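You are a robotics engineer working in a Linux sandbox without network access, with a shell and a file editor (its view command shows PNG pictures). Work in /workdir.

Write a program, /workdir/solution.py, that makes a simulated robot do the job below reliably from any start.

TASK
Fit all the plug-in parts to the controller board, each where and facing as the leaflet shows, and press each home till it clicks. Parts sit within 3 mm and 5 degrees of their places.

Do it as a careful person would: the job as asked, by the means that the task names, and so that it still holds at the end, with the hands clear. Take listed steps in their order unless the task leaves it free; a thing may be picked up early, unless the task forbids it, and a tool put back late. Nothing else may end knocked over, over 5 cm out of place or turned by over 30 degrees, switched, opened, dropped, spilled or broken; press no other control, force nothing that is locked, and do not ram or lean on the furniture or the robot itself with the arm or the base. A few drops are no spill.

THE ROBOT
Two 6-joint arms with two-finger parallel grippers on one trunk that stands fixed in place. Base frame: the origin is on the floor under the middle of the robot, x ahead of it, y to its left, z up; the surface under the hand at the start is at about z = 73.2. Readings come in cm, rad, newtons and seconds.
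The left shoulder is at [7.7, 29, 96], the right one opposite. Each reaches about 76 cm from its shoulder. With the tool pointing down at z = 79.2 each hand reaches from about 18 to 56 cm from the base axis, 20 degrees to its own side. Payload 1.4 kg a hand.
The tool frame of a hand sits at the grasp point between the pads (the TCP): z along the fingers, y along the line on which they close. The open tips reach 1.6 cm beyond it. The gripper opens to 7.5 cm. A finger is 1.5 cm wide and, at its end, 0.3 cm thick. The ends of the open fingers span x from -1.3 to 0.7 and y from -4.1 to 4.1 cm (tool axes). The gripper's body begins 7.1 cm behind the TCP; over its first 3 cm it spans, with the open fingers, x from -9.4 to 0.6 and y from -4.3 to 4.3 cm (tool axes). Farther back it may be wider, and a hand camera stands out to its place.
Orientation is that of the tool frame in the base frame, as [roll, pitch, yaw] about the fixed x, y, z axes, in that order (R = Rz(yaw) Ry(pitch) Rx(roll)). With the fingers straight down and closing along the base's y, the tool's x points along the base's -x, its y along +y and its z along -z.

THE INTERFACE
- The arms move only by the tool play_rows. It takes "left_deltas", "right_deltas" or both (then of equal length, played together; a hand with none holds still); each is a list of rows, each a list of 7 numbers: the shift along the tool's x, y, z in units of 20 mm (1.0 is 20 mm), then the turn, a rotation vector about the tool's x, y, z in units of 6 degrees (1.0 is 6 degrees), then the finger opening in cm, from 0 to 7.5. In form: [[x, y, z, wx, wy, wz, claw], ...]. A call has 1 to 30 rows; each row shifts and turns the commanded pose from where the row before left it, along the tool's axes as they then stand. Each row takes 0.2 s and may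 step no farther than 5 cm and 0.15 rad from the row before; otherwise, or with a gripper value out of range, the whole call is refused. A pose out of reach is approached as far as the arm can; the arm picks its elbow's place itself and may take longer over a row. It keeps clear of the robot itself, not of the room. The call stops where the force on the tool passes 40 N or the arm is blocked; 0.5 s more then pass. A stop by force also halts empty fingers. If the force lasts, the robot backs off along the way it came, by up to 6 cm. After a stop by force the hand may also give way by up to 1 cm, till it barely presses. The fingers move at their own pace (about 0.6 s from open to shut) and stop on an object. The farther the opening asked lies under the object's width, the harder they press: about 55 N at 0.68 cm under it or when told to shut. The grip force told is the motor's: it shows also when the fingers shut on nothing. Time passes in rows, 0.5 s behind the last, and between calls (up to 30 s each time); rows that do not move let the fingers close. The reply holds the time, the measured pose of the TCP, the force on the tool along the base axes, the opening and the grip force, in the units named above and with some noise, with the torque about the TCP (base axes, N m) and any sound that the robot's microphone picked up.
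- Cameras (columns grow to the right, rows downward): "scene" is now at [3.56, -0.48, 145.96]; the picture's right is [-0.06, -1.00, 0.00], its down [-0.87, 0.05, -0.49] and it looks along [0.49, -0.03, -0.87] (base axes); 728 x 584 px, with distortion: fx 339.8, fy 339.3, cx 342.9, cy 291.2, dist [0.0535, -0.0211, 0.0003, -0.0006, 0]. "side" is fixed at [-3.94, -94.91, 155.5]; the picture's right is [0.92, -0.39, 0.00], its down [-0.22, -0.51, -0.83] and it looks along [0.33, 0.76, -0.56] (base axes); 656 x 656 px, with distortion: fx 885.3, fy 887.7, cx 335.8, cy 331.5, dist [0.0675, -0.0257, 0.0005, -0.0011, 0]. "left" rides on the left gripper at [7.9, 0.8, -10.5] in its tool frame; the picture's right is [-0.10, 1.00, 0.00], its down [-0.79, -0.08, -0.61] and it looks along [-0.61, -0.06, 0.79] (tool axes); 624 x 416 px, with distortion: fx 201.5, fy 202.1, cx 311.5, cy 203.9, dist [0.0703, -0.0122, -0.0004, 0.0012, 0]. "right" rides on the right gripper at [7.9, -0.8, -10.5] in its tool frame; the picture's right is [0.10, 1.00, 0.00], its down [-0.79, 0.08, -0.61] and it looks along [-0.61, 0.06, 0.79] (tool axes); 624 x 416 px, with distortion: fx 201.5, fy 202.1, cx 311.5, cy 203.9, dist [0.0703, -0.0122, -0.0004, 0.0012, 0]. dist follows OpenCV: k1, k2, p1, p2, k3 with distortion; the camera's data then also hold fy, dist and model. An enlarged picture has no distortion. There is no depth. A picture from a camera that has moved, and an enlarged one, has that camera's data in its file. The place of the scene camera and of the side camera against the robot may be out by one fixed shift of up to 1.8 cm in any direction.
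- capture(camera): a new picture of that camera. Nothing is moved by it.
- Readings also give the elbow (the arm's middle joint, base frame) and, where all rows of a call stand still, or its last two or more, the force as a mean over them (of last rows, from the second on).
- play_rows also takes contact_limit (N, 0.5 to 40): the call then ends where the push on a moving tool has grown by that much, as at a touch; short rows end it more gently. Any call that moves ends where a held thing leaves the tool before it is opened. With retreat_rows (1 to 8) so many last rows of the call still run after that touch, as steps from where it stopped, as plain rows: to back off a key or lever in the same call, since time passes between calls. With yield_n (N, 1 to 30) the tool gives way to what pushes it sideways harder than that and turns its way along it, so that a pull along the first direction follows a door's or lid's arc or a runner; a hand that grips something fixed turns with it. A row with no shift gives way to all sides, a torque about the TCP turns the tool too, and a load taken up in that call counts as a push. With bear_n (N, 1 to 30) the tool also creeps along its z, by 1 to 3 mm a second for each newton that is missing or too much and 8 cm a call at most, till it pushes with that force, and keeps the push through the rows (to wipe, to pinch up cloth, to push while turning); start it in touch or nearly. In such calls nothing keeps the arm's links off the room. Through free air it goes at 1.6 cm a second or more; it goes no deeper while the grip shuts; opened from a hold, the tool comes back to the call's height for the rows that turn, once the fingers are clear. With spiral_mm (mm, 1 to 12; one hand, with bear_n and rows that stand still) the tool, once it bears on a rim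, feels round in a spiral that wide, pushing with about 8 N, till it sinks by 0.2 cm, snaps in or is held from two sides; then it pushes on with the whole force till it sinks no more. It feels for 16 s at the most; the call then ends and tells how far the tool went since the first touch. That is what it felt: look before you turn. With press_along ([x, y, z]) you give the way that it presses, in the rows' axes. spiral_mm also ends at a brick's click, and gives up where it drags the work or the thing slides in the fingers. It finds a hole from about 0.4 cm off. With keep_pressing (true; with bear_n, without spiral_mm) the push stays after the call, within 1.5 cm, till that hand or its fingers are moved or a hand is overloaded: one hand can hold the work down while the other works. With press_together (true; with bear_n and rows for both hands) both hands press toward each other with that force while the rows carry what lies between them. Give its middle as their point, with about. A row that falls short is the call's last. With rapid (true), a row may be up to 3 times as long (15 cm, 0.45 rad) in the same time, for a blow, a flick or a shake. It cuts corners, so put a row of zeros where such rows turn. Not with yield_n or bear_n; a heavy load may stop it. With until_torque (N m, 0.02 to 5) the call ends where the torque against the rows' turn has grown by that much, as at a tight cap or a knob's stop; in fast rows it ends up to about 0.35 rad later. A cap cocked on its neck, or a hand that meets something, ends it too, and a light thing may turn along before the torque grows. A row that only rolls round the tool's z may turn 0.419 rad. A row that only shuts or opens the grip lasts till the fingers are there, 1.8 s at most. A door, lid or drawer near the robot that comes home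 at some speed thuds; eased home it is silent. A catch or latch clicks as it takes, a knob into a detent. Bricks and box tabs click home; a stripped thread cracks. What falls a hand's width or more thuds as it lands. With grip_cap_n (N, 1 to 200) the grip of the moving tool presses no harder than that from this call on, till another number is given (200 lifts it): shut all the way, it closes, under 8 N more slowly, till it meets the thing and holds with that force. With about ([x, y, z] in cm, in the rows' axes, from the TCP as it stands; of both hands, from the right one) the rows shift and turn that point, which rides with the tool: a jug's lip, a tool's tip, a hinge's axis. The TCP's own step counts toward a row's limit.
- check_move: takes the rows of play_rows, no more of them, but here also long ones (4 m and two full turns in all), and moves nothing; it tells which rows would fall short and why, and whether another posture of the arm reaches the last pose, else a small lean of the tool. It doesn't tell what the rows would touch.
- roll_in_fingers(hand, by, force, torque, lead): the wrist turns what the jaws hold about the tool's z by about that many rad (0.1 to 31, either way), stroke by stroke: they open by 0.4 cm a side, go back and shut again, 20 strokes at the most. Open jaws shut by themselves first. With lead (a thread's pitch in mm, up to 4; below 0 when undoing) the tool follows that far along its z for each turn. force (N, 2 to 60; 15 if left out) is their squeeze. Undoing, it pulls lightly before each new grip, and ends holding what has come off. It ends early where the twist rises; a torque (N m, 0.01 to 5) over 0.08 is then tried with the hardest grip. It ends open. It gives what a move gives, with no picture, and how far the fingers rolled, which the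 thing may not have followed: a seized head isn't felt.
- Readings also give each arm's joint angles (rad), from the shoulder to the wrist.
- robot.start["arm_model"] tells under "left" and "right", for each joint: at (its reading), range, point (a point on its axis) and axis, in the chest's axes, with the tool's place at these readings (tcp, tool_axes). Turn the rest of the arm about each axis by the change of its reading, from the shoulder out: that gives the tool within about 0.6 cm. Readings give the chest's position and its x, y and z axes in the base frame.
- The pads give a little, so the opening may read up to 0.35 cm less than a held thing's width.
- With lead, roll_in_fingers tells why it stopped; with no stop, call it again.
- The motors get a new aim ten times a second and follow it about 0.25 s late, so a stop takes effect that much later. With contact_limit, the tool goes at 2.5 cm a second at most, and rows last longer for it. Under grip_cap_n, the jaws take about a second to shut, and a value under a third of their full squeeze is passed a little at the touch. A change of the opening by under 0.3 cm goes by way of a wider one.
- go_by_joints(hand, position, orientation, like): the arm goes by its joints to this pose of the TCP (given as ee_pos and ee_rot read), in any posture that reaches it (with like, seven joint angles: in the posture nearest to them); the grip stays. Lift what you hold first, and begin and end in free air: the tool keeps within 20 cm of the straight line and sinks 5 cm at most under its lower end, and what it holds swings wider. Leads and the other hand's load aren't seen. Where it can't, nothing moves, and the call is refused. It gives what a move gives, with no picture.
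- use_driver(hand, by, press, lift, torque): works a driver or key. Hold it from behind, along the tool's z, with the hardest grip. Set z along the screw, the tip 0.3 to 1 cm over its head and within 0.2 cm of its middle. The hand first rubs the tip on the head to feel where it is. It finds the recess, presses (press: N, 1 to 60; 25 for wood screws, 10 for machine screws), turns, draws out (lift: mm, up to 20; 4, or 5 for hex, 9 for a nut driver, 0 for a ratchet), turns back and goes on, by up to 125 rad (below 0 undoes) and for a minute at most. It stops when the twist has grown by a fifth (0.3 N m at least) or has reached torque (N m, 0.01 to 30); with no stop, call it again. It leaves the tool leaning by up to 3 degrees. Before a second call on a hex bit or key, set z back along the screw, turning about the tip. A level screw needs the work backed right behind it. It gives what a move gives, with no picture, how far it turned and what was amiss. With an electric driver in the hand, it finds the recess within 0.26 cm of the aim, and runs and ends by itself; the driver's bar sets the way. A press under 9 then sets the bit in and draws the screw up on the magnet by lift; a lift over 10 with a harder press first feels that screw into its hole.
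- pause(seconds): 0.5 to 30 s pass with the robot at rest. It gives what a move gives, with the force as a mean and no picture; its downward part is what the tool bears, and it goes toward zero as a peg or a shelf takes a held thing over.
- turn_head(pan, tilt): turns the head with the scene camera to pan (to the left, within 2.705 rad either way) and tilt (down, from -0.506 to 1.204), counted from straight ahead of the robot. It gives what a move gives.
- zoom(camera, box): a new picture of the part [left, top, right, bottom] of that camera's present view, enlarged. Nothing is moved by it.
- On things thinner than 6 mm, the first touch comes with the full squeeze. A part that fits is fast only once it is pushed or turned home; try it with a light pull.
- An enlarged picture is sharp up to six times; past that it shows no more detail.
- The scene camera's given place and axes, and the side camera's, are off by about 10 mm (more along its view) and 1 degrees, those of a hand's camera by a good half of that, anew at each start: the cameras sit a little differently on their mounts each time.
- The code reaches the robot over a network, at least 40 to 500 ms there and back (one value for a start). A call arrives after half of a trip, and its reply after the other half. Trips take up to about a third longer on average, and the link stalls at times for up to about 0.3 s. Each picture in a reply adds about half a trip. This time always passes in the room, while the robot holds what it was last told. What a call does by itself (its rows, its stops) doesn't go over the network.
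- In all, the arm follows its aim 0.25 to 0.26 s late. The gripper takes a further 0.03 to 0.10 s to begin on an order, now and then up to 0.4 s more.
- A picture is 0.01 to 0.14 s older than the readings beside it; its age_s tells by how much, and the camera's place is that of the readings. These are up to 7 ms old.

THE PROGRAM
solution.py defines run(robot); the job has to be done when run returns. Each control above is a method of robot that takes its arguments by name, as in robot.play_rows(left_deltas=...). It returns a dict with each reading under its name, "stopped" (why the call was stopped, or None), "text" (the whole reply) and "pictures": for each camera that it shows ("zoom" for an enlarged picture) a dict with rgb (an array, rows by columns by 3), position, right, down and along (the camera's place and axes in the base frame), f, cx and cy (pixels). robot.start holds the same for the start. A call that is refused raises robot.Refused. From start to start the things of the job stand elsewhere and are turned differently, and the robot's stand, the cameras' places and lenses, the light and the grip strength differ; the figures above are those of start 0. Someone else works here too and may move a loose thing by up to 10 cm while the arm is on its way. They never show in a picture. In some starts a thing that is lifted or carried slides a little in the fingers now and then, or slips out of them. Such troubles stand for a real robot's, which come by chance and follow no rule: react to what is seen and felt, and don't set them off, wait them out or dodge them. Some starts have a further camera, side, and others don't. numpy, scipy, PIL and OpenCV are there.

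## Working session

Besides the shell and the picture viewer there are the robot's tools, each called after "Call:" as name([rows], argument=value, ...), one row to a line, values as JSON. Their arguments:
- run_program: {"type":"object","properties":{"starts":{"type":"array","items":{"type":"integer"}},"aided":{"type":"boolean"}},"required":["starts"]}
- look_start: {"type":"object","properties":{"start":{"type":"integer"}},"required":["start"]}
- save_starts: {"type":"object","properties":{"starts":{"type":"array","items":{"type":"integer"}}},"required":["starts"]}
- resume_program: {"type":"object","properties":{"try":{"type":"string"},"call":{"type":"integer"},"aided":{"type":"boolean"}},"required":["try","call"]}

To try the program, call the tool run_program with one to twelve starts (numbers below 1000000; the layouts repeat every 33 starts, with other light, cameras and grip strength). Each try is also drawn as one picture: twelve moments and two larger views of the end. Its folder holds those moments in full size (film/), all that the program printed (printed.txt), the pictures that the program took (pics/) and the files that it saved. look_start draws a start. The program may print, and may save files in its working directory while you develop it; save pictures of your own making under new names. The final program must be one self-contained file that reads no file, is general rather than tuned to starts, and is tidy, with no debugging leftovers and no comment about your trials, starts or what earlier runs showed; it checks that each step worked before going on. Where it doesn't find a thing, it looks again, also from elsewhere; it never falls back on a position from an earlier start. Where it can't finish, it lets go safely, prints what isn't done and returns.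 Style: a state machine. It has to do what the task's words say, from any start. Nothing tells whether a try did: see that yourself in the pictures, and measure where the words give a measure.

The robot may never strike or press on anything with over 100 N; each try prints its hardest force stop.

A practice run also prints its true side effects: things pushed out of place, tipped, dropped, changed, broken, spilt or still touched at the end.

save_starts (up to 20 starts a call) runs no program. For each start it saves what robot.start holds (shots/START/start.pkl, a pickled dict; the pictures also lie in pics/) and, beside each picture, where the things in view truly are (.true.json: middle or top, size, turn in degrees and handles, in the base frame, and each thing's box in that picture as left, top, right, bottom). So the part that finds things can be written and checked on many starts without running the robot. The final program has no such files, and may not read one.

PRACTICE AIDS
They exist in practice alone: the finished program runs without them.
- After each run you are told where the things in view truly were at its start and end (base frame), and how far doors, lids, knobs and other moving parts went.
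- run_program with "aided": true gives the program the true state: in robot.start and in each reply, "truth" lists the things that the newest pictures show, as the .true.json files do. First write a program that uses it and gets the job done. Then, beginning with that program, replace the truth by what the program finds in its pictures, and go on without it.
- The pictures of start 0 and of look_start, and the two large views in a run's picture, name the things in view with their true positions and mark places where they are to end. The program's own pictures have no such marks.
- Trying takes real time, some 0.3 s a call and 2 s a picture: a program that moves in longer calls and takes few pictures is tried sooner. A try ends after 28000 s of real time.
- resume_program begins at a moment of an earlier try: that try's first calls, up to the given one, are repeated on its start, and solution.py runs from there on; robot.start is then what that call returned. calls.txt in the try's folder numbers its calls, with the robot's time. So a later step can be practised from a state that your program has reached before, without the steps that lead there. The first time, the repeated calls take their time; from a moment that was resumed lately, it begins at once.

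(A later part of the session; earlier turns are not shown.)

```bash
cd /workdir && cat src/scene.py; cat src/things.py
```

```text
from arms import *

# ---------------------------------------------------------------- the bench as the head's camera shows it

TABLE_GUESS = 73.2
SURVEY_F = 1650.0


def stitch(tiles):
    """One picture from enlarged pictures that share a camera pose."""
    spans = np.array([[-t.c / t.f, (t.size - 1 - t.c) / t.f] for t in tiles]) * SURVEY_F
    centre = -np.floor(spans[:, 0].min(0))
    width, height = (np.ceil(spans[:, 1].max(0)) + centre + 1).astype(int)
    rgb = np.zeros((height, width, 3), np.uint8)
    for t in tiles:
        s = SURVEY_F / t.f
        M = np.column_stack([s * np.eye(2), centre - s * t.c])
        seen = cv2.warpAffine(np.ones(t.rgb.shape[:2], np.uint8), M, (width, height), flags=cv2.INTER_NEAREST) > 0
        rgb[seen] = cv2.warpAffine(t.rgb, M, (width, height), flags=cv2.INTER_CUBIC, borderMode=cv2.BORDER_REPLICATE)[seen]
    return Picture(rgb, SURVEY_F, *centre, tiles[0].T)


def from_above(picture, camera, z, low, high, cell):
    """The picture laid onto the level plane z: rows go along the base's x, columns along its y."""
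    x, y = np.meshgrid(*(np.arange(a, b, cell) + cell / 2 for a, b in zip(low, high)), indexing="ij")
    return picture.sample(picture.project(apply(inv(camera), np.stack([x, y, np.full_like(x, z)], -1))))


def find_board(picture):
    """The board's fitted pose in the camera's frame."""
    low, cell, z = np.array([15.0, -45.0]), 0.3, TABLE_GUESS + BOARD_HEIGHT
    rgb = from_above(picture, picture.T, z, low, (70, 45), cell)
    green = ((rgb[..., 1] > 1.6 * rgb[..., 0]) & (rgb[..., 1] > 1.25 * rgb[..., 2])).astype(np.float32)
    x, y = np.meshgrid(*[np.arange(-45, 46) * cell] * 2, indexing="ij")
    found = []
    for yaw in np.radians(np.arange(-180, 0, 4)):
        beyond = np.maximum(np.abs(x * math.cos(yaw) + y * math.sin(yaw)) - 9, np.abs(y * math.cos(yaw) - x * math.sin(yaw)) - 6.1)
        shape = np.where(beyond < -1.2, 0.4, np.where(beyond < 0, 1.0, -1.0 * (beyond < 1.5)))
        score = cv2.filter2D(green, -1, shape.astype(np.float32), borderType=cv2.BORDER_CONSTANT)
        found.append((score.max(), yaw, low + cell * (np.array(np.unravel_index(score.argmax(), score.shape)) + 0.5)))
    _, yaw, middle = max(found, key=lambda f: f[0])
    tries = [find_near(BOARD, picture, inv(picture.T) @ pose(rz(yaw + turn), (*middle, z)), 24, (-0.04, 0, 0.04),
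                       information(0.03, 2.0), 4.0) for turn in (0, math.pi)]
    return max(tries, key=lambda f: f.support)


def white_gains(picture, C):
    """The colour gains that bring the board's white parts to their usual shade; None if too few are in view."""
    uv = grid(np.zeros(2), picture.size, 3).reshape(-1, 2)
    uv = uv[within(picture, BOARD, C, uv)]
    rays = picture.rays(uv)
    depth, hit, face = BOARD.cast(C, rays)
    white = (hit >= 0) & (BOARD.material[hit] == MATERIAL_INDEX["white"]) & (face == 5)
    white[white] = ~picture.hidden(rays[white] * depth[white, None])
    if white.sum() < 40:
        return None
    u, v = uv[white].astype(int).T
    rgb = picture.rgb[v, u].astype(float)
    level = rgb.sum(1)
    return 200 / np.median(rgb[(level >= np.percentile(level, 55)) & (level <= np.percentile(level, 90))], axis=0)


def grid(low, high, step):
    return np.stack(np.meshgrid(*(np.arange(a, b, step) for a, b in zip(low, high))), -1)


def within(picture, model, C, uv):
    corners = picture.project(apply(C, model.outline))
    return np.all((uv >= corners.min(0)) & (uv <= corners.max(0)), axis=-1)


class Relief:
    """A map of the greatest height over each spot of the table."""

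    LOW, SHAPE, CELL = np.array([5.0, -68.0]), (820, 1360), 0.1

    def __init__(self, heights):
        self.heights, self.grown = heights, {}

    def with_things(self, things):
        heights = self.heights.copy()
        for thing in things:
            window, tops = thing.tops()
            np.maximum(heights[window], tops, out=heights[window])
        return Relief(heights)

    def heights_at(self, x, y, margin=0.0):
        """The greatest height within a margin of each spot."""
        if margin not in self.grown:
            n = 2 * round(margin / self.CELL) + 1
            self.grown[margin] = cv2.dilate(self.heights, cv2.getStructuringElement(cv2.MORPH_ELLIPSE, (n, n))).ravel()
        rows, columns = (np.clip((v - float(low)) / self.CELL, 0, n - 1).astype(np.int32)
                         for v, low, n in zip((x, y), self.LOW, self.SHAPE))
        return self.grown[margin][rows * self.SHAPE[1] + columns]

    def at(self, P, margin=0.0):
        return self.heights_at(P[..., 0], P[..., 1], margin)


class Thing:
    """A model at a pose T; that of a rough thing tells only what room it takes, not how it looks."""

    def __init__(self, model, T, rough=False):
        self.model, self.T, self.rough, self.mapped = model, T, rough, (None,)

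    @property
    def middle(self):
        return apply(self.T, self.model.centre)

    def tops(self):
        """The window of the relief map that the thing covers, and its heights there."""
        if self.mapped[0] is not self.T:
            cells = (apply(self.T, self.model.outline)[:, :2] - Relief.LOW) / Relief.CELL
            low, high = (np.clip(c, 0, Relief.SHAPE).astype(int) for c in (cells.min(0), cells.max(0) + 1))
            spots = Relief.LOW + (grid(low, high, 1).transpose(1, 0, 2) + 0.5) * Relief.CELL
            eye = self.middle + (0, 0, 500)
            rays = np.concatenate([(spots - eye[:2]) / 500, -np.ones(spots.shape[:2] + (1,))], -1)
            depth = self.model.depths(shifted(self.T, -eye), rays.reshape(-1, 3)).reshape(spots.shape[:2])
            self.mapped = self.T, np.s_[low[0]:high[0], low[1]:high[1]], (eye[2] - depth).astype(np.float32)
        return self.mapped[1:]


class Part(Thing):
    """A plug-in part. T is None while its place is unknown. A miss is a place where a hand's camera didn't find it,
    and that camera's place; after as many as its patience allows, that place is left out of searches.
    A failed grasp is an arm and a family of grasps; a pass that was tried is two families."""

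    def __init__(self, kind):
        super().__init__(kind.model, None)
        self.kind, self.score, self.moves, self.patience = kind, 0.0, 0, 2
        self.misses, self.failed_grasps, self.passes = [], [], []

    def missed_from(self, place):
        return [eye for spot, eye in self.misses if np.linalg.norm(spot - place) < 1.5]


class Bench:
    """What stands still: the table, the board, and the foams, trays and leaflets around it."""

    FOAM_HEIGHT, CLUTTER_HEIGHT, LEAFLET_LEAN, CELL = 1.5, 3.0, 0.32, 0.2

    def __init__(self, picture, camera, board):
        self.board, self.table = Thing(BOARD, board), board[2, 3] - BOARD_HEIGHT
        self.view = picture, camera
        r, g, b = np.moveaxis(self.from_above(self.FOAM_HEIGHT), 2, 0)
        self.foams = self.blocks((r > 1.22 * g) & (r < 1.7 * g) & (b > g) & (r > 120), "pink", 100, self.FOAM_HEIGHT)
        self.others = (self.blocks((r > 2.2 * g) & (r > 2.2 * b) & (g < 1.4 * b), "red", 25, self.CLUTTER_HEIGHT) +
                       self.blocks((g > 2.2 * b) & (r > g) & (r < 1.45 * g), "yellow", 17, self.CLUTTER_HEIGHT) +
                       self.leaflets())
        self.things = [self.board] + self.foams + self.others
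        self.relief = Relief(np.full(Relief.SHAPE, self.table, np.float32)).with_things(self.things)

    def in_foam(self, point):
        return any(np.all(np.abs(apply(inv(foam.T), point)[:2]) < foam.model.high[:2]) for foam in self.foams)

    def from_above(self, height):
        high = Relief.LOW + np.array(Relief.SHAPE) * Relief.CELL
        return from_above(*self.view, self.table + height, Relief.LOW, high, self.CELL)

    def regions(self, mask, least_area):
        """The corners (base frame) of the hulls around a mask's large regions."""
        mask = cv2.morphologyEx(mask.astype(np.uint8), cv2.MORPH_OPEN, np.ones((3, 3)))
        outlines = cv2.findContours(mask, cv2.RETR_EXTERNAL, cv2.CHAIN_APPROX_SIMPLE)[0]
        return [Relief.LOW + (cv2.approxPolyDP(cv2.convexHull(c), 1.0, True)[:, 0, ::-1] + 0.5) * self.CELL
                for c in outlines if cv2.contourArea(c) * self.CELL ** 2 > least_area]

    def blocks(self, mask, material, least_area, height):
        found = []
        for corners in self.regions(mask, least_area):
            middle, size, turn = cv2.minAreaRect(corners.astype(np.float32))
            if middle[0] > self.board.T[0, 3] - 18 and max(size) < 30:
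                model = Model([box(0, 0, size[0] + self.CELL, size[1] + self.CELL, 0, height, material)])
                found.append(Thing(model, pose(rz(math.radians(turn)), (*middle, self.table)), material != "pink"))
        return found

    def leaflets(self):
        rgb = self.from_above(0)
        found = []
        for corners in self.regions((rgb.min(2) > 110) & (np.ptp(rgb, axis=2) < 0.13 * rgb.max(2)), 60):
            edges = [(a, b) for a, b in zip(corners, np.roll(corners, 1, axis=0))
                     if abs(b[1] - a[1]) > 1.5 * abs(b[0] - a[0]) and self.board.T[0, 3] < (a[0] + b[0]) / 2 < corners[:, 0].mean()]
            if edges:
                a, b = sorted(max(edges, key=lambda e: abs(e[1][1] - e[0][1])), key=lambda p: -p[1])
                T = pose(rz(math.atan2(b[1] - a[1], b[0] - a[0])), (*a, self.table))
                along, behind = ((corners - a) @ T[:2, :2]).T
                along = along[np.abs(behind) < 1.0]
                model = Model([(along.min() - 0.2, along.max() + 0.2, -0.3, 1.1, 0, 29, "white")])
                found.append(Thing(model, T @ pose(rx(-self.LEAFLET_LEAN)), True))
        return found
from vision import *

# ---------------------------------------------------------------- the board and its parts
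# Axes of the board and of a fitted part: x to the right, y to the back, z up.
# The board's origin is the middle of its top; a part's is the middle of its pins' ends.

BOARD_HEIGHT = 2.06
DRIVER_PLACES = (-4.5, -1.5, 1.5, 4.5)
LIGHT_GRIP, FULL_GRIP = 15, 200


def box(x, y, width, depth, z0, z1, material, weight=1.0):
    return x - width / 2, x + width / 2, y - depth / 2, y + depth / 2, z0, z1, material, weight


def socket(x, y, width, depth, height, slot_width, slot_depth, material):
    wall_x, wall_y = (width - slot_width) / 2, (depth - slot_depth) / 2
    return ([box(x, y + s * (depth - wall_y) / 2, width, wall_y, 0, height, material) for s in (-1, 1)] +
            [box(x + s * (width - wall_x) / 2, y, wall_x, slot_depth, 0, height, material) for s in (-1, 1)])


def board_model():
    boxes = [box(0, 0, 18.0, 12.28, -0.16, 0, "pcb"), box(0, -0.25, 20.9, 14.8, -BOARD_HEIGHT, -1.26, "steel", 0)]
    for s in (-1, 1):
        boxes += [box(11.6 * s, -0.25, 2.3, 2.4, -BOARD_HEIGHT, -1.7, "steel", 0),
                  box(11.75 * s, -0.25, 0.9, 0.9, -1.7, -1.35, "silver", 0), box(7.0 * s, 3.62, 1.41, 1.41, 0, 1.16, "white")]
        boxes += socket(-5.0, -0.374 + 0.888 * s, 5.07, 0.548, 0.79, 4.77, 0.17, "white")
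    for x, colour in zip(DRIVER_PLACES, ("blue", "blue", "blue", "purple")):
        for s, material in ((-1, "red"), (1, colour)):
            boxes += socket(x + 0.638 * s, 3.62, 0.544, 2.256, 0.785, 0.19, 1.89, material)
    boxes.append(box(0.8, -0.27, 1.72, 2.3, 0, 1.06, "white"))
    boxes += socket(5.805, -0.366, 2.8, 0.64, 1.34, 2.53, 0.26, "white")
    for x, width, material in ((-6.6, 2.366, "green"), (-3.41, 1.859, "orange"), (-0.505, 1.343, "grey")):
        boxes += socket(x, -4.576, width, 1.027, 1.064, width - 0.342, 0.685, material)
    for x in (3.0, 6.407):
        boxes += socket(x, -4.566, 1.865, 0.526, 0.86, 1.55, 0.21, "white") + [box(x, -4.566, 0.3, 0.21, 0, 0.86, "white")]
    return Model(boxes)


def driver_model(colour):
    boxes = [box(0, 0, 1.515, 2.03, 0.86, 1.015, colour), (-0.7575, -0.425, -1.015, 1.015, 1.015, 1.15, "red"),
             box(0.15, 0, 1.1, 1.38, 1.015, 1.34, colour)]
    boxes += [box(0.15 + 0.2465 * i, 0, 0.114, 1.38, 1.34, 2.32, colour) for i in range(-2, 3)]
    for s, material in ((-1, "red"), (1, "black")):
        boxes.append(box(0.635 * s, 0, 0.25, 2.03, 0.61, 0.86, material))
        boxes += [box(0.635 * s, 0.254 * (i - 3.5), 0.064, 0.064, 0, 0.61, "gold", 0.4) for i in range(8)]
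    return Model(boxes)


def processor_model():
    boxes = [box(0, 0, 5.1, 2.11, 0.87, 1.03, "blue"), (-2.01, 0.78, -0.83, 0.83, 1.03, 1.79, "silver"),
             (1.12, 2.44, -0.8, 0.8, 1.03, 1.22, "white")]
    for s in (-1, 1):
        boxes.append(box(0, 0.889 * s, 4.85, 0.25, 0.62, 0.87, "black"))
        boxes += [box(0.254 * (i - 9), 0.889 * s, 0.064, 0.064, 0, 0.62, "gold", 0.3) for i in range(19)]
    return Model(boxes)


def relay_model():
    return Model([box(0, 0, 1.53, 2.25, 0.92, 3.4, "yellow"), box(0, 0.735, 1.35, 0.543, 3.3, 3.404, "black"),
                  box(0, -0.63, 0.5, 0.08, 0, 0.92, "gold", 0.5)] +
                 [box(0.407 * s, 0.59, 0.08, 0.467, 0, 0.92, "gold", 0.5) for s in (-1, 1)])


def card_model():
    return Model([box(0, 0, 2.37, 0.204, 0, 3.16, "black"), (-1.03, 1.03, -0.106, 0, 1.33, 3.05, "white")])


def plug_model(poles, colour):
    boxes = [box(0, 0, 0.5 * poles + 0.09, 1.48, 0.79, 2.05, colour), box(0, 0.14, 0.5 * poles - 0.06, 0.61, 0, 0.79, colour)]
    for x in 0.5 * (np.arange(poles) - (poles - 1) / 2):
        boxes += [box(x, 0.332, 0.345, 0.52, 2.0, 2.054, "black"), box(x, -0.74, 0.3, 0.04, 1.43, 1.72, "silver", 0.1)]
    return Model(boxes)


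def fuse_model(colour):
    return Model([box(0, 0, 1.84, 0.385, 0.67, 1.775, colour), box(0, 0, 1.87, 0.475, 1.775, 1.9, colour)] +
                 [box(0.473 * s, 0, 0.5, 0.065, 0, 0.67, "silver") for s in (-1, 1)])


def bridge_model():
    boxes = [box(0, 0, 15.4, 4.35, 2.77, 3.12, "orange")]
    for s in (-1, 1):
        boxes += [box(7.0 * s, 0, 1.3, 2.15, 0.92, 2.77, "orange"), box(7.0 * s, 0, 0.5, 0.5, 0, 0.92, "orange", 0.3),
                  box(2.61 * s, 0, 3.93, 3.93, 3.12, 4.08, "black")]
    return Model(boxes)


def resting_turns(model):
    """The turns that lay a model on each side on which it can lie."""
    volumes = (model.hi - model.lo).prod(1)
    middle = volumes @ (model.lo + model.hi) / 2 / volumes.sum()
    planes = ConvexHull(model.corners).equations
    gaps = -(planes[:, :3] @ middle + planes[:, 3])
    downs = [np.array([0.0, 0.0, -1.0])]
    for k in np.argsort(gaps):
        down = planes[k, :3]
        if (gaps[k] * planes[:, :3] @ down - gaps).max() < 1e-6 and max(down @ d for d in downs) < 0.98:
            downs.append(down)
    return [tool_frame(-down, np.eye(3)[1 if abs(down[1]) < 0.7 else 2]).T for down in downs]


class Kind:
    """A kind of part: its shape, how deep it goes into its socket and where it may be gripped.

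    A grip is a box (x0, x1, y0, y1, z0, z1) and the axes along which the fingers may close on it.
    give is about how far it sinks into its socket under a light push."""

    def __init__(self, name, model, depth, grips, reversible=False, give=0.07):
        self.name, self.model, self.depth, self.grips = name, model, depth, grips
        self.reversible, self.give = reversible, give
        areas = np.sort(model.hi - model.lo, axis=1)[:, 1:].prod(1)
        shares = np.bincount(model.material, areas) / areas.sum()
        self.colour = shares.argmax()
        self.shares = {m: share for m, share in enumerate(shares) if share > 0.07}
        self.drab = np.ptp(COLOURS[self.colour]) < 20
        self.rests = resting_turns(model)
        self.feet = model.corners[model.corners[:, 2] < 0.01]
        self.stands = np.ptp(self.feet[:, 1]) > 0.55
        self.thin = (model.high - model.low).min() < 0.6

    def squeeze(self, width):
        """The force for a grip of this width: a thin part that is gripped by its edges jumps out of a hard one."""
        return LIGHT_GRIP if self.thin and width > 1 else FULL_GRIP


def driver_kind(colour):
    return Kind(colour + " driver", driver_model(colour), 0.61,
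                [((-0.4, 0.7, -0.69, 0.69, 1.15, 2.32), (0, 1)), ((-0.7575, 0.7575, -1.015, 1.015, 0.55, 1.1), (0, 1))])


def plug_kind(poles, colour):
    half = 0.25 * poles + 0.045
    return Kind(colour + " plug", plug_model(poles, colour), 0.8, [((-half, half, -0.74, 0.74, 0.79, 2.05), (0, 1))])


def fuse_kind(colour):
    return Kind(colour + " fuse", fuse_model(colour), 0.68, [((-0.935, 0.935, -0.24, 0.24, 0.67, 1.9), (0, 1))], True)


BOARD = board_model()
STANDOFFS = np.array([(8.5 * s, 5.65 * t) for s in (-1, 1) for t in (-1, 1)])
KINDS = {kind.name: kind for kind in (
    driver_kind("blue"), driver_kind("purple"),
    Kind("processor", processor_model(), 0.62,
         [((-2.01, 0.78, -0.83, 0.83, 1.03, 1.79), (1,)), ((-2.0, 2.0, -1.055, 1.055, 0.55, 1.03), (1,)),
          ((-2.55, 2.55, -1.055, 1.055, 0.85, 1.05), (0,))]),
    Kind("relay", relay_model(), 0.92, [((-0.765, 0.765, -1.125, 1.125, 0.92, 3.4), (0, 1))]),
    Kind("card", card_model(), 1.15, [((-1.2, 1.2, -0.107, 0.107, 0.0, 3.2), (0, 1))], give=0.35),
    plug_kind(4, "green"), plug_kind(3, "orange"), plug_kind(2, "grey"), fuse_kind("red"), fuse_kind("green"),
    Kind("bridge", bridge_model(), 0.92,
         [((-5.2, 5.2, -2.175, 2.175, 2.77, 3.12), (1,))] +
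         [((x - 1.965, x + 1.965, -1.965, 1.965, low, 4.08), axes) for x in (-2.61, 2.61) for low, axes in ((3.12, (0, 1)), (2.77, (2,)))],
         True, give=0.18))}

# The leaflet's steps in their order: the place's name, the part, and where its origin ends on the board.
STEPS = (
    ("X", "blue driver", (-4.5, 3.62, 0.175)), ("Y", "blue driver", (-1.5, 3.62, 0.175)),
    ("Z", "blue driver", (1.5, 3.62, 0.175)), ("E", "purple driver", (4.5, 3.62, 0.175)),
    ("CPU", "processor", (-5.0, -0.374, 0.17)), ("HEAT", "relay", (0.8, -0.32, 0.14)),
    ("CARD", "card", (5.805, -0.366, 0.19)), ("POWER", "green plug", (-6.6, -4.716, 0.26)),
    ("BED", "orange plug", (-3.41, -4.716, 0.26)), ("FAN", "grey plug", (-0.505, -4.716, 0.26)),
    ("10 A", "red fuse", (3.0, -4.566, 0.18)), ("30 A", "green fuse", (6.407, -4.566, 0.18)),
    ("posts", "bridge", (0.0, 3.62, 0.24)))


def board_with(steps):
    """The board's model with the parts of these steps in their places, less their pins."""
    boxes = list(BOARD.boxes)
    for _, name, place in steps:
        boxes += [(*(np.array(b[:6]) + np.repeat(place, 2)), *b[6:]) for b in KINDS[name].model.boxes if b[5] > KINDS[name].depth]
    return Model(boxes)


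# ---------------------------------------------------------------- the gripper (tool axes)

TIP = 1.6
# Sections through a finger: z, the least and the greatest x, and its thickness behind the pad.
FINGER = ((1.6, -0.63, 0.45, 0.3), (0.0, -1.94, 0.5, 0.51), (-1.4, -3.2, 0.54, 0.74), (-3.5, -5.5, 0.6, 1.6),
          (-4.6, -9.4, 0.65, 2.4), (-5.7, -9.4, 0.7, 2.6))
# The outline of a finger as the hand's own camera sees it.
FINGER_OUTLINE = np.array([(-2.41, 0, -0.7), (-1.94, 0, 0), (-1.43, 0, 0.6), (-0.61, 0, 1.58), (0.32, 0, 1.6),
                           (0.4, 0.13, 1.6), (0.4, 0.24, 1.6), (0.45, 0.3, 1.39), (0.5, 0.51, 0),
                           (0.54, 0.74, -1.38), (0.6, 1.59, -3.5)])


class Hull:
    """The convex hull of some points, grown by a margin."""

    def __init__(self, points, margin=0.0):
        planes = np.unique(ConvexHull(points).equations.round(4), axis=0)
        self.normals, self.levels = planes[:, :3], margin - planes[:, 3]

    def depths(self, C, rays):
        room = self.levels - self.normals @ inv(C)[:3, 3]
        rate = rays @ C[:3, :3] @ self.normals.T
        reach = room / np.where(np.abs(rate) < 1e-9, 1e-9, rate)
        near, far = np.where(rate < 0, reach, 0).max(1), np.where(rate >= 0, reach, np.inf).min(1)
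        return np.where(near < far, near, np.inf)

    def gap(self, x, y, z):
        """About how far points lie outside."""
        gap = -np.inf
        for (a, b, c), level in zip(self.normals.tolist(), self.levels.tolist()):
            gap = np.maximum(gap, a * x + b * y + c * z - level)
        return gap


def finger_hulls(side):
    corners = [[(x, side * y, z) for x in (x0, x1) for y in (0, thick)] for z, x0, x1, thick in FINGER]
    return [Hull(sum(corners[:3], []), 0.04), Hull(sum(corners[2:4], []), 0.1), Hull(sum(corners[3:], []), 0.1)]


def finger_section(z):
    """A finger's least and greatest x and its thickness at z."""
    table = np.array(FINGER)[::-1]
    return [np.interp(z, table[:, 0], table[:, k]) for k in (1, 2, 3)]


def finger_points(levels, spacing):
    """Points on both fingers, as x, y, z and the side (-1 or 1) to which they move with the opening."""
    points = []
    for z in levels:
        x0, x1, thick = finger_section(z)
        points += [(x, side * y, z, side) for x in np.linspace(x0, x1, int((x1 - x0) / spacing) + 2)
                   for y in (0, thick) for side in (-1, 1)]
    return np.array(points, np.float32)


def ring(x, z, radius):
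    return np.array([(x + radius * math.cos(a), radius * math.sin(a), z) for a in np.arange(8) * math.pi / 4])


FINGER_HULLS = {side: finger_hulls(side) for side in (-1, 1)}
PALM = np.array([(x, y, z) for x in np.linspace(-9.4, 0.7, 7) for y in np.linspace(-4.5, 4.5, 6) for z in (-5.7, -8.5)])
WRIST = np.vstack([ring(-4.4, -12, 2.9), ring(-4.4, -16.5, 4.5), ring(-4.4, -21, 4.5)])
CAMERA_BLOCK = np.vstack([(6.7, -2.2, -13.2) + CORNERS * (3.0, 4.4, 3.2), [(3.5, -1.5, -9.5), (3.5, 1.5, -9.5)]])
BODY_HULLS = [Hull(points, 0.1) for points in (PALM, WRIST, CAMERA_BLOCK)]
TIP_POINTS = finger_points((1.6, 1.25, 0.8, 0.3, -0.4, -1.4), 0.42)
BODY_POINTS = np.vstack([finger_points((-2.4, -3.5, -4.6), 1.6),
                         np.pad(np.vstack([PALM, WRIST, CAMERA_BLOCK]), ((0, 0), (0, 1)))]).astype(np.float32)
CAMERA_PLACE = np.array([7.9, 0.0, -10.5])


def gripper_hulls(T, width):
    """The hulls of a gripper at a pose, each with its own pose."""
    return [(hull, T) for hull in BODY_HULLS] + [(hull, T @ pose(None, (0, side * width / 2, 0)))
                                                 for side in (-1, 1) for hull in FINGER_HULLS[side]]
```

```bash
cd /workdir && cat src/moves.py; cat src/dev.py
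```

```text
from plan import *

# ---------------------------------------------------------------- moves and looks that the job's states share

PARK = np.array([-0.8, -0.1, 1.75, 1.25, 0.0, 0.0])
TRAVEL_HEIGHT = 9.0
UP = np.array([0.0, 0.0, 1.0])
ALL_POINTS = np.vstack([TIP_POINTS[::4], BODY_POINTS])


class Trouble(Exception):
    """A step has not worked; the job lets go and looks afresh."""


def back(T, distance):
    return T @ pose(None, (0, 0, -distance))


def alike(tools, tool):
    """Which of some tool poses a hand reaches from another one by a small move."""
    return ((tools[:, :3, :3] * tool[:3, :3]).sum((1, 2)) > 2.6) & (np.linalg.norm(tools[:, :3, 3] - tool[:3, 3], axis=1) < 4.5)


def within_limits(arm, q):
    return np.clip(q, JOINT_LOW + arm.errors[OFFSET] + 0.03, JOINT_HIGH + arm.errors[OFFSET] - 0.03)


def room_along(arm, relief, path, load):
    """The least room that a gripper and its load (points in tool axes) have along a way through joint angles."""
    angles = np.vstack([np.linspace(a, b, int(np.abs(b - a).max() / 0.05) + 2) for a, b in zip(path, path[1:])])
    tools, points = forward(arm.hand, angles), np.vstack([ALL_POINTS, np.pad(load, ((0, 0), (0, 1)))]).astype(np.float32)
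    x, y, z = placed_points(inv(arm.partner.tool) @ tools, arm.claw, points)
    beside = np.abs(y) - arm.partner.width / 2
    gaps = [hull.gap(x, y, z) for hull in BODY_HULLS] + [hull.gap(x, beside, z) for hull in FINGER_HULLS[1]]
    return min(clearance(relief, tools, arm.claw, points, 1.0).min(), np.min(gaps), arm.body_room(angles).min())


def way_to(arm, relief, table, goal, load):
    """Joint angles on a way to a tool pose, over the things on the table and round the other gripper."""
    def above(T, height):
        rise = max(table + height - T[2, 3], 0)
        return within_limits(arm, arm.solve(shifted(T, UP * rise), 0.45 if rise else LEAST_BEND))

    start, end, ways = arm.joints, within_limits(arm, arm.solve(goal)), []
    for cost, height in enumerate((0, TRAVEL_HEIGHT, TRAVEL_HEIGHT + 4, TRAVEL_HEIGHT + 9)):
        a, b = above(arm.tool, height), above(goal, height)
        ways.append((cost, [a, b]))
        for extra, detour in enumerate(((0, -0.25, 0.1), (-0.25, -0.25, 0.2), (-0.5, -0.5, 0.3))):
            ways.append((cost + extra + 1.5, [a, (a + b) / 2 + (*detour, 0, 0, 0), b]))
    enough = min(2.5, *(room_along(arm, relief, [q, q], load) - 0.2 for q in (start, end)))
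    best = -np.inf, None
    for _, way in sorted(ways, key=lambda w: w[0]):
        path = [start] + [q for q in way if min(np.abs(q - start).max(), np.abs(q - end).max()) > 0.02] + [end]
        room = room_along(arm, relief, path, load) - enough
        if np.abs(end - start).max() > 0.3:
            first, last = (a + (b - a) * min(1, 0.12 / np.abs(b - a).max()) for a, b in ((start, path[1]), (end, path[-2])))
            room = min(room, room_along(arm, relief, [first, *path[1:-1], last], load) - min(enough + 1.0, 2.5))
        best = max(best, (room, path), key=lambda found: found[0])
        if room >= 0:
            break
    return best[1][1:]


def travel(arm, relief, table, goal, load=np.zeros((0, 3)), **options):
    """Go to a tool pose in free air; go on if the robot ends the move early for want of reach."""
    for _ in range(3):
        path = way_to(arm, relief, table, goal, load)
        arm.move(path, **options)
        if arm.reply["stopped"]:
            return
        if arm.strained and options.get("rest", 1):
            arm.jump(arm.stance.read + arm.lag.mean(0))
        elif np.abs(arm.joints - path[-1]).max() < 0.12:
            return


def views_of(arm, relief, point, distance):
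    """Tool poses from which a hand's camera has a point before it: the easiest one, then with joints as unlike as may be."""
    views = []
    for yaw, lean, side in itertools.product(np.radians(np.arange(-150, 151, 30)), (-0.35, 0, 0.35), (-0.35, 0, 0.35)):
        R = rz(yaw) @ ry(math.pi - lean) @ rx(side)
        T = pose(R, point - R @ apply(arm.mount, (0, 0, distance)) + R[:, 0] * 4)
        q = arm.solve(T)
        room = min(clearance(relief, T[None], 7.5, ALL_POINTS, 4.0)[0], arm.body_room(q))
        if joint_margin(q) > 0.15 and room > 0.18 * distance:
            views.append((T, q))
    chosen = []
    while views and len(chosen) < 7:
        merits = [min((np.linalg.norm((q - p) * (1, 1, 1, 1, 1, 0.5)) for _, p in chosen), default=joint_margin(q) - 0.2 * abs(q[5]))
                  for _, q in views]
        chosen.append(views.pop(int(np.argmax(merits))))
    return [T for T, _ in chosen]


def at_height(camera, T, point, height, share=1.0):
    """The pose T moved along the camera's line of sight so that its point comes (a share of the way) to a height;
    less far along a flat line, where the height tells little of the distance."""
    place = apply(T, point)
    sight = unit(place - camera[:3, 3])
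    return shifted(T, share * sight * (place[2] - height) * -sight[2] / max(-sight[2], 0.5) ** 2)


def zoom_for(model, distance):
    return float(np.clip(0.8 * distance / (model.radius + 2.0), 2.0, 4.5))


def levelled(kind, T):
    """The pose T turned about the part's middle toward the nearest way of resting."""
    up = max((rest[2] for rest in kind.rests), key=lambda up: up @ T[2, :3])
    return turned(T, np.cross(T[:3, :3] @ up, UP), apply(T, kind.model.centre))


def locate(arm, part, bench, others):
    """A part's pose as a hand's camera sees it near its expected place; None if it isn't there."""
    def rating(sighting):
        return sighting.score + 0.08 * (angle_between(sighting.T, levelled(part.kind, sighting.T)) < 0.06)

    distance = np.linalg.norm(part.middle - arm.camera()[:3, 3])
    picture = arm.look(part.middle, zoom_for(part.model, distance))
    camera, model, known = arm.camera(), part.model, bench.things + others
    V = inv(camera)
    starts = [camera @ best_shift(model, picture, V @ T, 1.2 * picture.f / distance) for T in (part.T, levelled(part.kind, part.T))]
    search = Search(part.kind, picture, camera, picture.project(apply(V @ starts[0], model.centre)), bench, known)
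    kept = max(search.polish(starts[0], False), search.polish(starts[1], True), key=rating)
    found = [kept, search.polish(turned(kept.T, math.pi * kept.T[:3, 2], apply(kept.T, model.centre)), False)]
    kept.score += 0.04
    if max(s.score for s in found) < 1.25 - 0.3 * part.kind.drab or max(s.edges for s in found) < 0.72:
        sweep = Sweep(picture, camera, bench, others, distance)
        for pixel in [picture.project(apply(V, part.middle))] + list(sweep.pixels(part.kind, False))[:2]:
            search = Search(part.kind, picture, camera, pixel, bench, known)
            found.append(search.polish(search.best()[0].T, False))
            found[-1].score -= 0.06 + 0.03 * np.linalg.norm(apply(found[-1].T, model.centre) - part.middle)
    best = max(found, key=rating)
    part.score = rating(best)
    return best.T if part.score > 0.78 else None


def colour_lead(picture, model, C, other):
    """By how much area (cm2) a picture's colours agree better with a model at the pose C than at another one."""
    corners = picture.project(np.vstack([apply(C, model.outline), apply(other, model.outline)]))
    uv = grid(corners.min(0), corners.max(0), 0.05 * picture.f / C[2, 3])
    rays, rgb = picture.rays(uv).reshape(-1, 3), picture.sample(uv).reshape(-1, 3)
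    depths, boxes, _ = np.stack([model.cast(C, rays), model.cast(other, rays)], 1)
    materials = model.material[boxes.astype(int)]
    k = np.flatnonzero((boxes >= 0).all(0) & (materials[0] != materials[1]) & picture.inside(uv).ravel())
    k = k[~picture.hidden(rays[k] * depths.max(0)[k, None])]
    return 0.05 ** 2 * (likeness(colour_misfit(rgb[k], materials[:, k])).sum(1) @ (1, -1))


def turned_round(kind, picture, C):
    """A part's fit when turned half round its upright, if the picture speaks for that rather than for the pose C."""
    def fitted(T):
        return fit(kind.model, [(picture, np.eye(4))], T, (5, 3, 2, 2), (T, information(0.03, 0.2)))

    if kind.reversible:
        return None
    kept = fitted(C)
    pivots = {spans[0] + spans[1] for spans, _ in kind.grips}
    other = max((fitted(kept.T @ pose(rz(math.pi), (x, 0, 0))) for x in pivots), key=lambda got: got.support)
    lead = ((kept.support - 0.35) * kept.count - (other.support - 0.35) * other.count) / max(kept.count, other.count, 1)
    if not kind.drab:
        lead += 0.25 * np.clip(colour_lead(picture, kind.model, kept.T, other.T), -1, 1)
    return other if lead < -0.08 and other.support > 0.4 else None


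class Hold:
    """A part in an arm's fingers, with its pose C as fitted in that hand's camera.

    A picture tells the part's distance poorly. belief weighs the errors that it may have, by how the part touched down."""

    ERRORS = np.linspace(-0.8, 0.8, 81)
    UNTOUCHED = 1 / (1 + ((ERRORS + 0.05) / 0.2) ** 2) ** 1.5
    # Turns (tool axes) and shifts along the line of sight: between pads that stay as they are, and in a new grip.
    SLIPS = [((0, angle, 0), 0) for angle in (0, -0.1, 0.1, -0.22, 0.22, -0.4, 0.4, -0.6, 0.6)]
    NEW_GRIPS = (SLIPS[:1] + [((0, 0, 0), farther) for farther in (0.4, -0.4, 0.8)] + SLIPS[1:] +
                 [(angle * np.eye(3)[k], 0) for angle in (-0.08, 0.08, -0.18, 0.18) for k in (2, 0)])

    def __init__(self, arm, part, grasp, T):
        """T is where the part was as the fingers closed; they square it up and bring it to their middle."""
        self.arm, self.part, self.grasp, self.lay = arm, part, grasp, part.T
        P = inv(arm.tool) @ T
        contact = apply(P, grasp.contact[0])
        across = P[:3, :3] @ grasp.G[0, :3, 1]
        P = shifted(turned(P, np.cross(across, (0, 1, 0)), contact), (0, -contact[1], 0))
        self.C = self.anchor = inv(arm.camera_on_tool()) @ P
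        self.width, self.support, self.belief, self.centred, self.strokes = arm.width, None, self.UNTOUCHED, None, 0

    @property
    def sight_line(self):
        return unit(apply(self.C, self.part.model.centre))

    @property
    def error(self):
        return self.ERRORS[self.belief.argmax()]

    @property
    def in_camera(self):
        return shifted(self.C, self.sight_line * self.error)

    @property
    def T(self):
        return self.arm.camera() @ self.in_camera

    @property
    def G(self):
        """The tool's pose in the part's frame."""
        return inv(self.arm.camera_on_tool() @ self.in_camera)

    @property
    def present_grasp(self):
        """The grasp as it has turned out; it counts as poorer if the part has turned in the fingers."""
        G, meant, known = self.G, self.grasp, grasps_of(self.part.kind)
        nearest = np.argmax((known.G[:, :3, :3] * G[:3, :3]).sum((1, 2)))
        cost = meant.cost + 2 * max(angle_between(G, meant.G[0]) - 0.2, 0)
        return Grasps(G[None], meant.contact, meant.width, cost, known.family[[nearest]])

    @property
    def load(self):
        return apply(inv(self.G), self.part.model.outline)

    def touches(self, rim):
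        """Take in that the pins, aimed at a socket's mouth, stand in it, on its rim, or have passed the rim on their way down.
        Gives the chance of the mouth."""
        kind, V = self.part.kind, inv(rim) @ self.arm.camera()
        misses = apply(V @ self.C, kind.feet) - kind.feet + self.ERRORS[:, None, None] * (V[:3, :3] @ self.sight_line)
        sunk, aside = -misses[..., 2].min(1), np.abs(misses[..., :2]).max((1, 2))
        self.centred = 1 / (1 + (aside / 0.115) ** 6)
        on_rim = 1 / (1 + (sunk / 0.07) ** 2) ** 1.5
        entered = np.maximum(1 / (1 + ((sunk - kind.give) / 0.12) ** 4), 0.5 * (sunk > -0.04) * (sunk < kind.give))
        beside, ends = 0.1 * (aside > 0.25), misses.mean(1)
        fall = ends[self.belief.argmax()]
        if fall[2] < -0.3 - kind.give:
            passed = ends[:, :2] - np.outer(ends[:, 2], fall[:2] / fall[2])
            beside = 0.3 * (1 - 1 / (1 + (np.linalg.norm(passed, axis=1) / 0.3) ** 4)) * ((passed * ends[:, :2]).sum(1) > 0)
        self.weigh(self.centred * entered + (1 - self.centred) * (on_rim + beside * (sunk > 0)))
        return self.centred @ self.belief / self.belief.sum()

    def weigh(self, likelihood):
        belief = self.belief * (likelihood + 0.02)
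        self.belief = 0.97 * belief / belief.max() + 0.03 * self.UNTOUCHED

    def firmness(self, turn, shift):
        """The information that the pads give: they let the part turn and slide only in their own plane."""
        R, wobble = np.kron(np.eye(2), self.arm.camera_on_tool()[:3, :3]), 0.015 + 0.004 * self.part.model.radius
        return R.T @ information((wobble, turn, wobble), (shift, 0.08, shift)) @ R

    def see(self, picture):
        """Follow the part in a picture of its hand's camera. False if it isn't in the fingers."""
        def lead(got):
            gain = (got.support * got.count - stay.support * stay.count) / max(got.count, stay.count, 1)
            angle = angle_between(got.T, stay.T)
            return min(gain, got.support - stay.support) - (0.04 + 0.25 * angle if new_grip else 0.12 + 0.15 * angle)

        model, new_grip = self.part.model, self.support is None or abs(self.arm.width - self.width) > 0.04
        best = stay = fit(model, [(picture, np.eye(4))], self.C, (7, 4, 3, 2, 2), (self.anchor, self.firmness(0.03, 0.15)))
        if self.support is None or stay.support < 0.85 * self.support:
            for got in self.slipped(picture, self.NEW_GRIPS if new_grip else self.SLIPS):
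                if lead(got) > max(lead(best), 0):
                    best, self.anchor, self.belief = got, got.T, self.UNTOUCHED
                if best.support > 0.8:
                    break
            if self.support is None:
                self.anchor = best.T
            other = turned_round(self.part.kind, picture, best.T)
            if other is not None:
                F, grasp = inv(other.T) @ best.T, self.grasp
                self.grasp = Grasps(F @ grasp.G, apply(F, grasp.contact), grasp.width, grasp.cost, grasp.family)
                best, self.anchor, self.belief, self.lay = other, other.T, self.UNTOUCHED, self.lay @ inv(F)
            self.support = best.support
        self.C = best.T
        picture.blockers.append((model, self.C))
        held, self.width = self.arm.holds(self.width), self.arm.width
        return held and best.support > 0.33

    def slipped(self, picture, slips):
        """The part's fits to a picture from some ways in which it may have slipped."""
        model, views, tool = self.part.model, [(picture, np.eye(4))], inv(self.arm.camera_on_tool())[:3, :3]
        contact, wide = apply(self.C, self.grasp.contact[0]), np.clip(0.008 * model.radius * picture.f, 7, 22)
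        for turn, farther in slips:
            start = shifted(turned(self.C, tool @ turn, contact), farther * self.sight_line)
            if model.radius < 4:
                start = best_shift(model, picture, start, 0.05 * picture.f)
                start = shifted(start, -tool[:, 1] * (tool[:, 1] @ (apply(start, self.grasp.contact[0]) - contact)) * 0.5)
            yield fit(model, views, start, (wide, 0.6 * wide, 0.4 * wide, 3, 2, 2), (start, self.firmness(0.08, 0.25)))


def way_apart(giver, taker):
    """A direction in which the robot lets the giver's opened fingers draw off from the taker's; None if there is none."""
    across = giver.tool[:3, 1]
    for share in (0, 0.6, 1.2):
        way = share * taker.tool[:3, 2] - giver.tool[:3, 2]
        way = unit(way - across * (across @ way))
        if giver.allows([giver.solve(shifted(giver.tool, distance * way)) for distance in (0.5, 1.5, 3.0, BACK_OFF)]):
            return way
    return None


def passed_in(picture, C, hold, reach):
    """The fitted pose of a part that the other hand holds, within reach of the pose C in this picture."""
    model, fingers = hold.part.model, picture.blockers
    picture.blockers = fingers + gripper_hulls(C @ hold.G, hold.arm.width)
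    C = best_shift(model, picture, C, reach * picture.f / 17)
    picture.blockers = fingers + gripper_hulls(C @ hold.G, hold.arm.width)
    return fit(model, [(picture, np.eye(4))], C, (7, 4, 3, 2, 2), (C, information(0.02, 0.25)))


def board_in(model, picture, C, place, reach):
    """The board's fitted pose in a hand's picture. It is turned as in C, with its point place likely within reach of there."""
    fits = []
    for radius in np.array([reach, 1.5]) * picture.f / apply(C, place)[2]:
        start = shifted(C, apply(best_shift(model, picture, C, radius), place) - apply(C, place))
        fits.append(fit(model, [(picture, np.eye(4))], start, (6, 4, 2.5, 2), (start, information(0.005, 0.25))))
        if fits[-1].support > 0.5:
            break
    return max(fits, key=lambda got: got.support)


def land(arm, carried, rim, span):
    """Bring a pose that rides on the tool over the pose rim with the wrist, then lower it with the shoulder alone
    and press lightly. A turn about the upright counts by span. Gives the joint angles at the touch."""
    def outlook():
        T = arm.tool @ carried
        J, axes = point_jacobian(arm.hand, arm.joints, T[:3, 3]), arm_chain(arm.hand, arm.joints)[2]
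        J = np.vstack([J, span * axes[:, 2]])
        off = np.append(T[:3, 3] - rim[:3, 3], span * rotvec(T @ inv(rim))[2])
        fall = J[:, 1] / J[2, 1]
        return (off - fall * off[2])[[0, 1, 3]], (J - np.outer(fall, J[2]))[[0, 1, 3]], off[2] / J[2, 1], J[2, 1]

    def wanted():
        miss, slide = outlook()[:2]
        change = np.zeros(6)
        change[3:] = np.linalg.solve(slide[:, 3:], -miss)
        return np.where(np.abs(change) * np.linalg.norm(slide, axis=0) > 0.045, change, 0)

    arm.creep(wanted, 6)
    height, rate = outlook()[2:]
    q = arm.joints - height * np.eye(6)[1]
    aims = np.tile(arm.stance.read + np.clip(arm.aim - arm.stance.read, *(0.6 * arm.lag)), (4, 1))
    aims[:, 1] = arm.motor_angles(q)[1] + arm.lead(q, np.ones(6))[1] + np.linspace(height, -0.5 / rate, 5)[1:]
    arm.play(aims)
    arm.push(q, (arm.tool @ carried)[:3, 3], -7 * UP)
    return q
"""Development wrapper: logs states, plans and looks; may limit the steps."""
import os,sys,time,pickle,traceback
import job,moves
from job import *
np.set_printoptions(precision=2,suppress=True,linewidth=200)
class Spy:
    def __init__(s,r): s.r=r;s.n=0;s.start=r.start;s.Refused=r.Refused;s.t=0;s.real={};s.truth=None
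    def __getattr__(s,k):
        f=getattr(s.r,k)
        def g(**a):
            t0=time.time();rep=f(**a);s.n+=1;s.t=rep.get('t',s.t);s.truth=rep.get('truth') or s.truth;s.real[k]=s.real.get(k,0)+time.time()-t0
            if rep.get('stopped') or rep.get('heard'): print('   #%d'%s.n,k,'STOP',str(rep.get('stopped'))[:90],'HEARD',rep.get('heard'))
            extra=[x for x in rep if x not in KNOWN and not x.startswith(('left_','right_')) and 'times' not in x and 'allow a turn' not in x and 'stopped in' not in x]
            if k=='check_move': print('   #%d check'%s.n,rep['text'][:120])
            elif extra: print('   #%d extra'%s.n,{x:rep[x] for x in extra})
            return rep
        return g
KNOWN={'truth','stops so far','stopped','text','t','chest position','chest axes','head pan, tilt','pictures','taken','heard'}
def gs(g):
    f=int(g.family[0]);ph=(f%48//2)*15;ph-=360*(ph>180)
    return '%s%+d%s tip%s'%('xyz?d'[f//48],ph,'-+'[f%2],apply(g.G[0],[-.09,0,1.6]).round(2).tolist())
def ps(p):
    if not np.isfinite(p.cost): return 'NONE'
    return '%.1f %s %s %s'%(p.cost,p.arm.hand[0],gs(p.grasp),p.action)+(' > '+gs(p.taken)+' gap %.2f %.1f'%tuple(gripper_gaps(p.grasp,p.taken,P)[0,0] for P in (TIP_POINTS,BODY_POINTS)) if p.action=='pass' else '')+(' %s'%(p.T[:3,3].round()) if p.action!='fit' else '')
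def pe(a,b,c=np.zeros(3)):
    e=pose_error(a,b,c);return '%s %s'%(np.degrees(e[:3]).round(1),e[3:])
LOG=[]
def wrap_fn(owner,name,after,before=None):
    f=getattr(owner,name)
    def g(*a,**k):
        pre=before(*a,**k) if before else None
        r=f(*a,**k);after(r,pre,*a,**k);return r
    g.__name__=name;setattr(owner,name,g)
def main(robot,skip=(),clear=True,only_clear=False,limit=2400,fitted=None):
    import ctypes;libc=ctypes.CDLL('libc.so.6');libc.mallopt(-3,1<<21);libc.mallopt(-1,1<<24)
    cv2.setNumThreads(1);out=sys.stdout;sys.stdout=open('dev.txt','w',buffering=1)
    spy=Spy(robot)
    if fitted is not None:
        spy.start=dict(robot.pause(seconds=0.5));spy.start['pictures']={c:robot.capture(camera=c)['pictures'][c] for c in ('scene','left','right')};limit+=spy.start['t']
    J=Job(spy);J.given_up=set(skip);t0=time.time();c0=time.process_time()
    if not clear:
        for p in J.loose: p.moves=6
    def look(r,pre,arm,*a,**k):
        r.n=spy.n;LOG.append(dict(n=spy.n,hand=arm.hand,camera=arm.camera(),mount=arm.camera_on_tool(),width=arm.width,gains=arm.gains,state=J.now,kind=J.part and J.part.kind.name,T=J.part and J.part.T,C=J.hold and J.hold.C,grasp=J.hold and J.hold.grasp,seen=J.seen,seat=J.plan and J.plan.T,fitted=list(J.fitted),others=[(p.kind.name,p.T) for p in J.others(J.part)]))
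    wrap_fn(Arm,'look',look)
    def see(r,pre,h,p): print('   #%d hold %.2f w%.2f'%(spy.n,h.support,h.arm.width),pe(h.arm.camera_on_tool()@h.C,h.arm.camera_on_tool()@pre,h.grasp.contact[0]));LOG[-1]['C2']=h.C
    wrap_fn(Hold,'see',see,lambda h,p:h.C)
    def loc(r,pre,arm,part,*a): print('   #%d locate %.2f'%(spy.n,part.score),None if r is None else pe(r,part.T,part.model.centre));LOG[-1]['found']=r
    wrap_fn(job,'locate',loc)
    def bd(r,pre,m,p,C,place,reach): print('   #%d board %.2f'%(spy.n,r.support),pe(r.T,C,place));LOG[-1]['board']=r.T
    wrap_fn(job,'board_in',bd)
    def force(arm): return np.array(arm.reply.get(arm.hand+'_mean force',arm.reply[arm.hand+'_force'])).round()
    shift=[np.zeros(3)]
    def true_off(mid):
        if not spy.truth: return ''
        t=min(spy.truth,key=lambda t:np.linalg.norm(np.array(t['centre'])-mid));return np.array(t['centre']),t
    def ps_in(r,pre,p,C,h,reach): print('   #%d passed %.2f'%(spy.n,r.support),pe(r.T,C,h.part.model.centre));LOG[-1]['got']=r.T
    wrap_fn(job,'passed_in',ps_in);wrap_fn(job,'way_apart',lambda r,pre,g,t:(r is None or r@g.tool[:3,2]>-.99) and print('   APART',None if r is None else r@g.tool[:3,:3]))
    def off(p,*a,**k):
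        h=J.hold;r=inv(J.seen)@h.T;raw=inv(J.seen)@h.arm.camera()@h.C;tr='';m=J.part.model.centre
        if spy.truth:
            c,t=true_off(apply(h.T,m));d=apply(inv(J.plan.T),c+shift[0])-apply(raw,m);way=inv(J.seen)[:3,:3]@h.arm.camera()[:3,:3]@h.sight_line
            tr='true-raw %s e~%.2f'%(d,d[2]/way[2])
        print('      off' if p is None else '      TOUCH %.2f'%p,r[:3,3]-[0,0,J.part.kind.depth],np.degrees(rotvec(r)).round(1),'F',force(h.arm),'e %.2f'%h.error,tr)
    wrap_fn(Job,'sight',lambda r,pre,J,reach:(reach>.5) and off(None));wrap_fn(Hold,'touches',off)
    wrap_fn(Job,'plan_pick',lambda r,pre,*a:print('   plan',ps(r)))
    wrap_fn(Planner,'carry_on',lambda r,pre,*a:print('   next',ps(r)))
    wrap_fn(Arm,'reach',lambda r,pre,arm,goal,within=np.inf,**k:within<9 and print('   reach %d calls'%(spy.n-pre),(inv(goal)@arm.tool)[:3,3]),lambda *a,**k:spy.n)
    wrap_fn(Arm,'creep',lambda r,pre,*a:a[2]>3 and print('   creep',r,spy.n-pre),lambda *a:spy.n)
    wrap_fn(Arm,'jump',lambda r,pre,arm,aim:J.now!='begin' and np.abs(aim-PARK).max()>.01 and print('   #%d JUMP'%spy.n,pre),lambda arm,aim:((arm.aim-arm.stance.read)*1000).round())
    wrap_fn(Arm,'shut',lambda r,pre,arm,F:F<100 and print('   #%d shut %.2f'%(spy.n,arm.width),arm.reply[arm.hand+'_grasp_force']))
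    wrap_fn(Arm,'find_fingers',lambda r,pre,*a:print('   fingers',r))
    wrap_fn(Calibration,'add',lambda r,pre,c,arm,p,got:print('   #%d cal %.2f'%(spy.n,got.support),pre),lambda c,arm,p,got:pe(got.T,inv(arm.camera())@c.board,BOARD.centre))
    def pushed(r,pre,arm,q,point,F,*a):
        if J.now=='loosen': print('   stroke',apply(inv(J.bench.board.T),arm.tool@[0,0,1.2,1]if 0 else apply(arm.tool,[0,0,1.2])),'yaw %.0f'%np.degrees(np.arctan2(arm.tool[1,1],arm.tool[0,1])),'w',arm.width,'tq',arm.reply[arm.hand+'_wrist_torque'][2])
        if J.now=='press': print('   push',F[2],force(arm),'z %.2f'%arm.tool[2,3],arm.sounds)
    wrap_fn(Arm,'push',pushed)
    TRACE=[]
    wrap_fn(Arm,'hear',lambda r,pre,arm,rep:TRACE.append(dict(n=spy.n,hand=arm.hand,tool=arm.tool,q=arm.joints,aim=arm.aim-arm.stance.read,w=arm.width,claw=arm.claw,F=force(arm),state=J.now,seen=J.seen,board=J.bench and J.bench.board.T)))
    def near(r,pre,*a,**k):
        if J.now in('nestle','verify'): LOG[-1]['got']=r.T
        if J.now=='verify': print('   #%d home %.2f'%(spy.n,r.support),pe(r.T,a[2]))
        if J.now=='nestle': print('   #%d near %.2f'%(spy.n,r.support),'dz %.2f'%clearance(J.planner.relief,J.plan.arm.tool[None],J.plan.arm.claw,TIP_POINTS,0.0)[0])
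    wrap_fn(job,'find_near',near)
    for mod in (job,moves): wrap_fn(mod,'turned_round',lambda r,pre,*a:r is not None and print('   #%d TURNED ROUND %.2f'%(spy.n,r.support)))
    wrap_fn(job,'at_height',lambda r,pre,*a:J.now=='nestle' and print('      tip',apply(inv(r)@J.plan.arm.tool,[-.09,0,1.6]),'slid',(r-a[1])[:3,3]))
    state=J.begin
    try:
        while state is not None and spy.t<limit:
            J.now=state.__name__
            if J.now=='approach' and only_clear and J.due: break
            print('[%d t%.0f r%.0f] %s'%(spy.n,spy.t,time.time()-t0,J.now),J.part.kind.name if J.part and J.now!='choose' else '')
            try: state=state()
            except Trouble as e: print('TROUBLE',e);TR.append('%d:%s'%(spy.n,str(e).replace('the ','')));state=J.recover
            if J.now=='calibrate' and 'truth' in robot.start:
                import json;n=int(os.getcwd().split('start')[-1]);c=[t for t in json.load(open('/workdir/shots/%d/pics/000_scene.true.json'%(n%33)))['things'] if 'card' in t['name']][0]['centre']
                shift[0]=J.bench.board.T[:3,3]-[c[0]-7.3,c[1]-29,75.26];print('   frame',shift[0],np.degrees(np.arctan2(J.bench.board.T[1,0],J.bench.board.T[0,0])))
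            if J.now=='calibrate' and fitted:
                for k in fitted:
                    p=next(p for p in J.loose if p.kind.name==STEPS[k][1]);p.T=J.seats(k)[0];J.loose.remove(p);J.fitted[k]=p
                J.board_model=board_with([STEPS[k] for k in J.fitted])
            if J.now=='find_parts' and spy.n<45:
                for p in J.loose: print('   ',p.kind.name,None if p.T is None else '%s tilt %.0f yaw %.0f score %.2f'%(p.middle.round(1),np.degrees(np.arccos(np.clip(p.T[2,2],-1,1))),np.degrees(np.arctan2(p.T[1,0],p.T[0,0])),p.score))
    except Exception as e: traceback.print_exc(file=sys.stdout);TR.insert(0,'CRASH %r'%e)
    if J.bench: J.bench.view=None
    pickle.dump(dict(trace=TRACE,log=LOG,bench=J.bench,errors=[a.errors for a in J.arms]),open('log.pkl','wb'))
    import resource
    msg='real %.0f cpu %.0f sim %.0f calls %d mem %d fitted %d %s'%(time.time()-t0,time.process_time()-c0,spy.t,spy.n,resource.getrusage(0).ru_maxrss/1000,len(J.fitted),TR)
    print(msg);sys.stdout=out;print(msg[:500])
TR=[]
```

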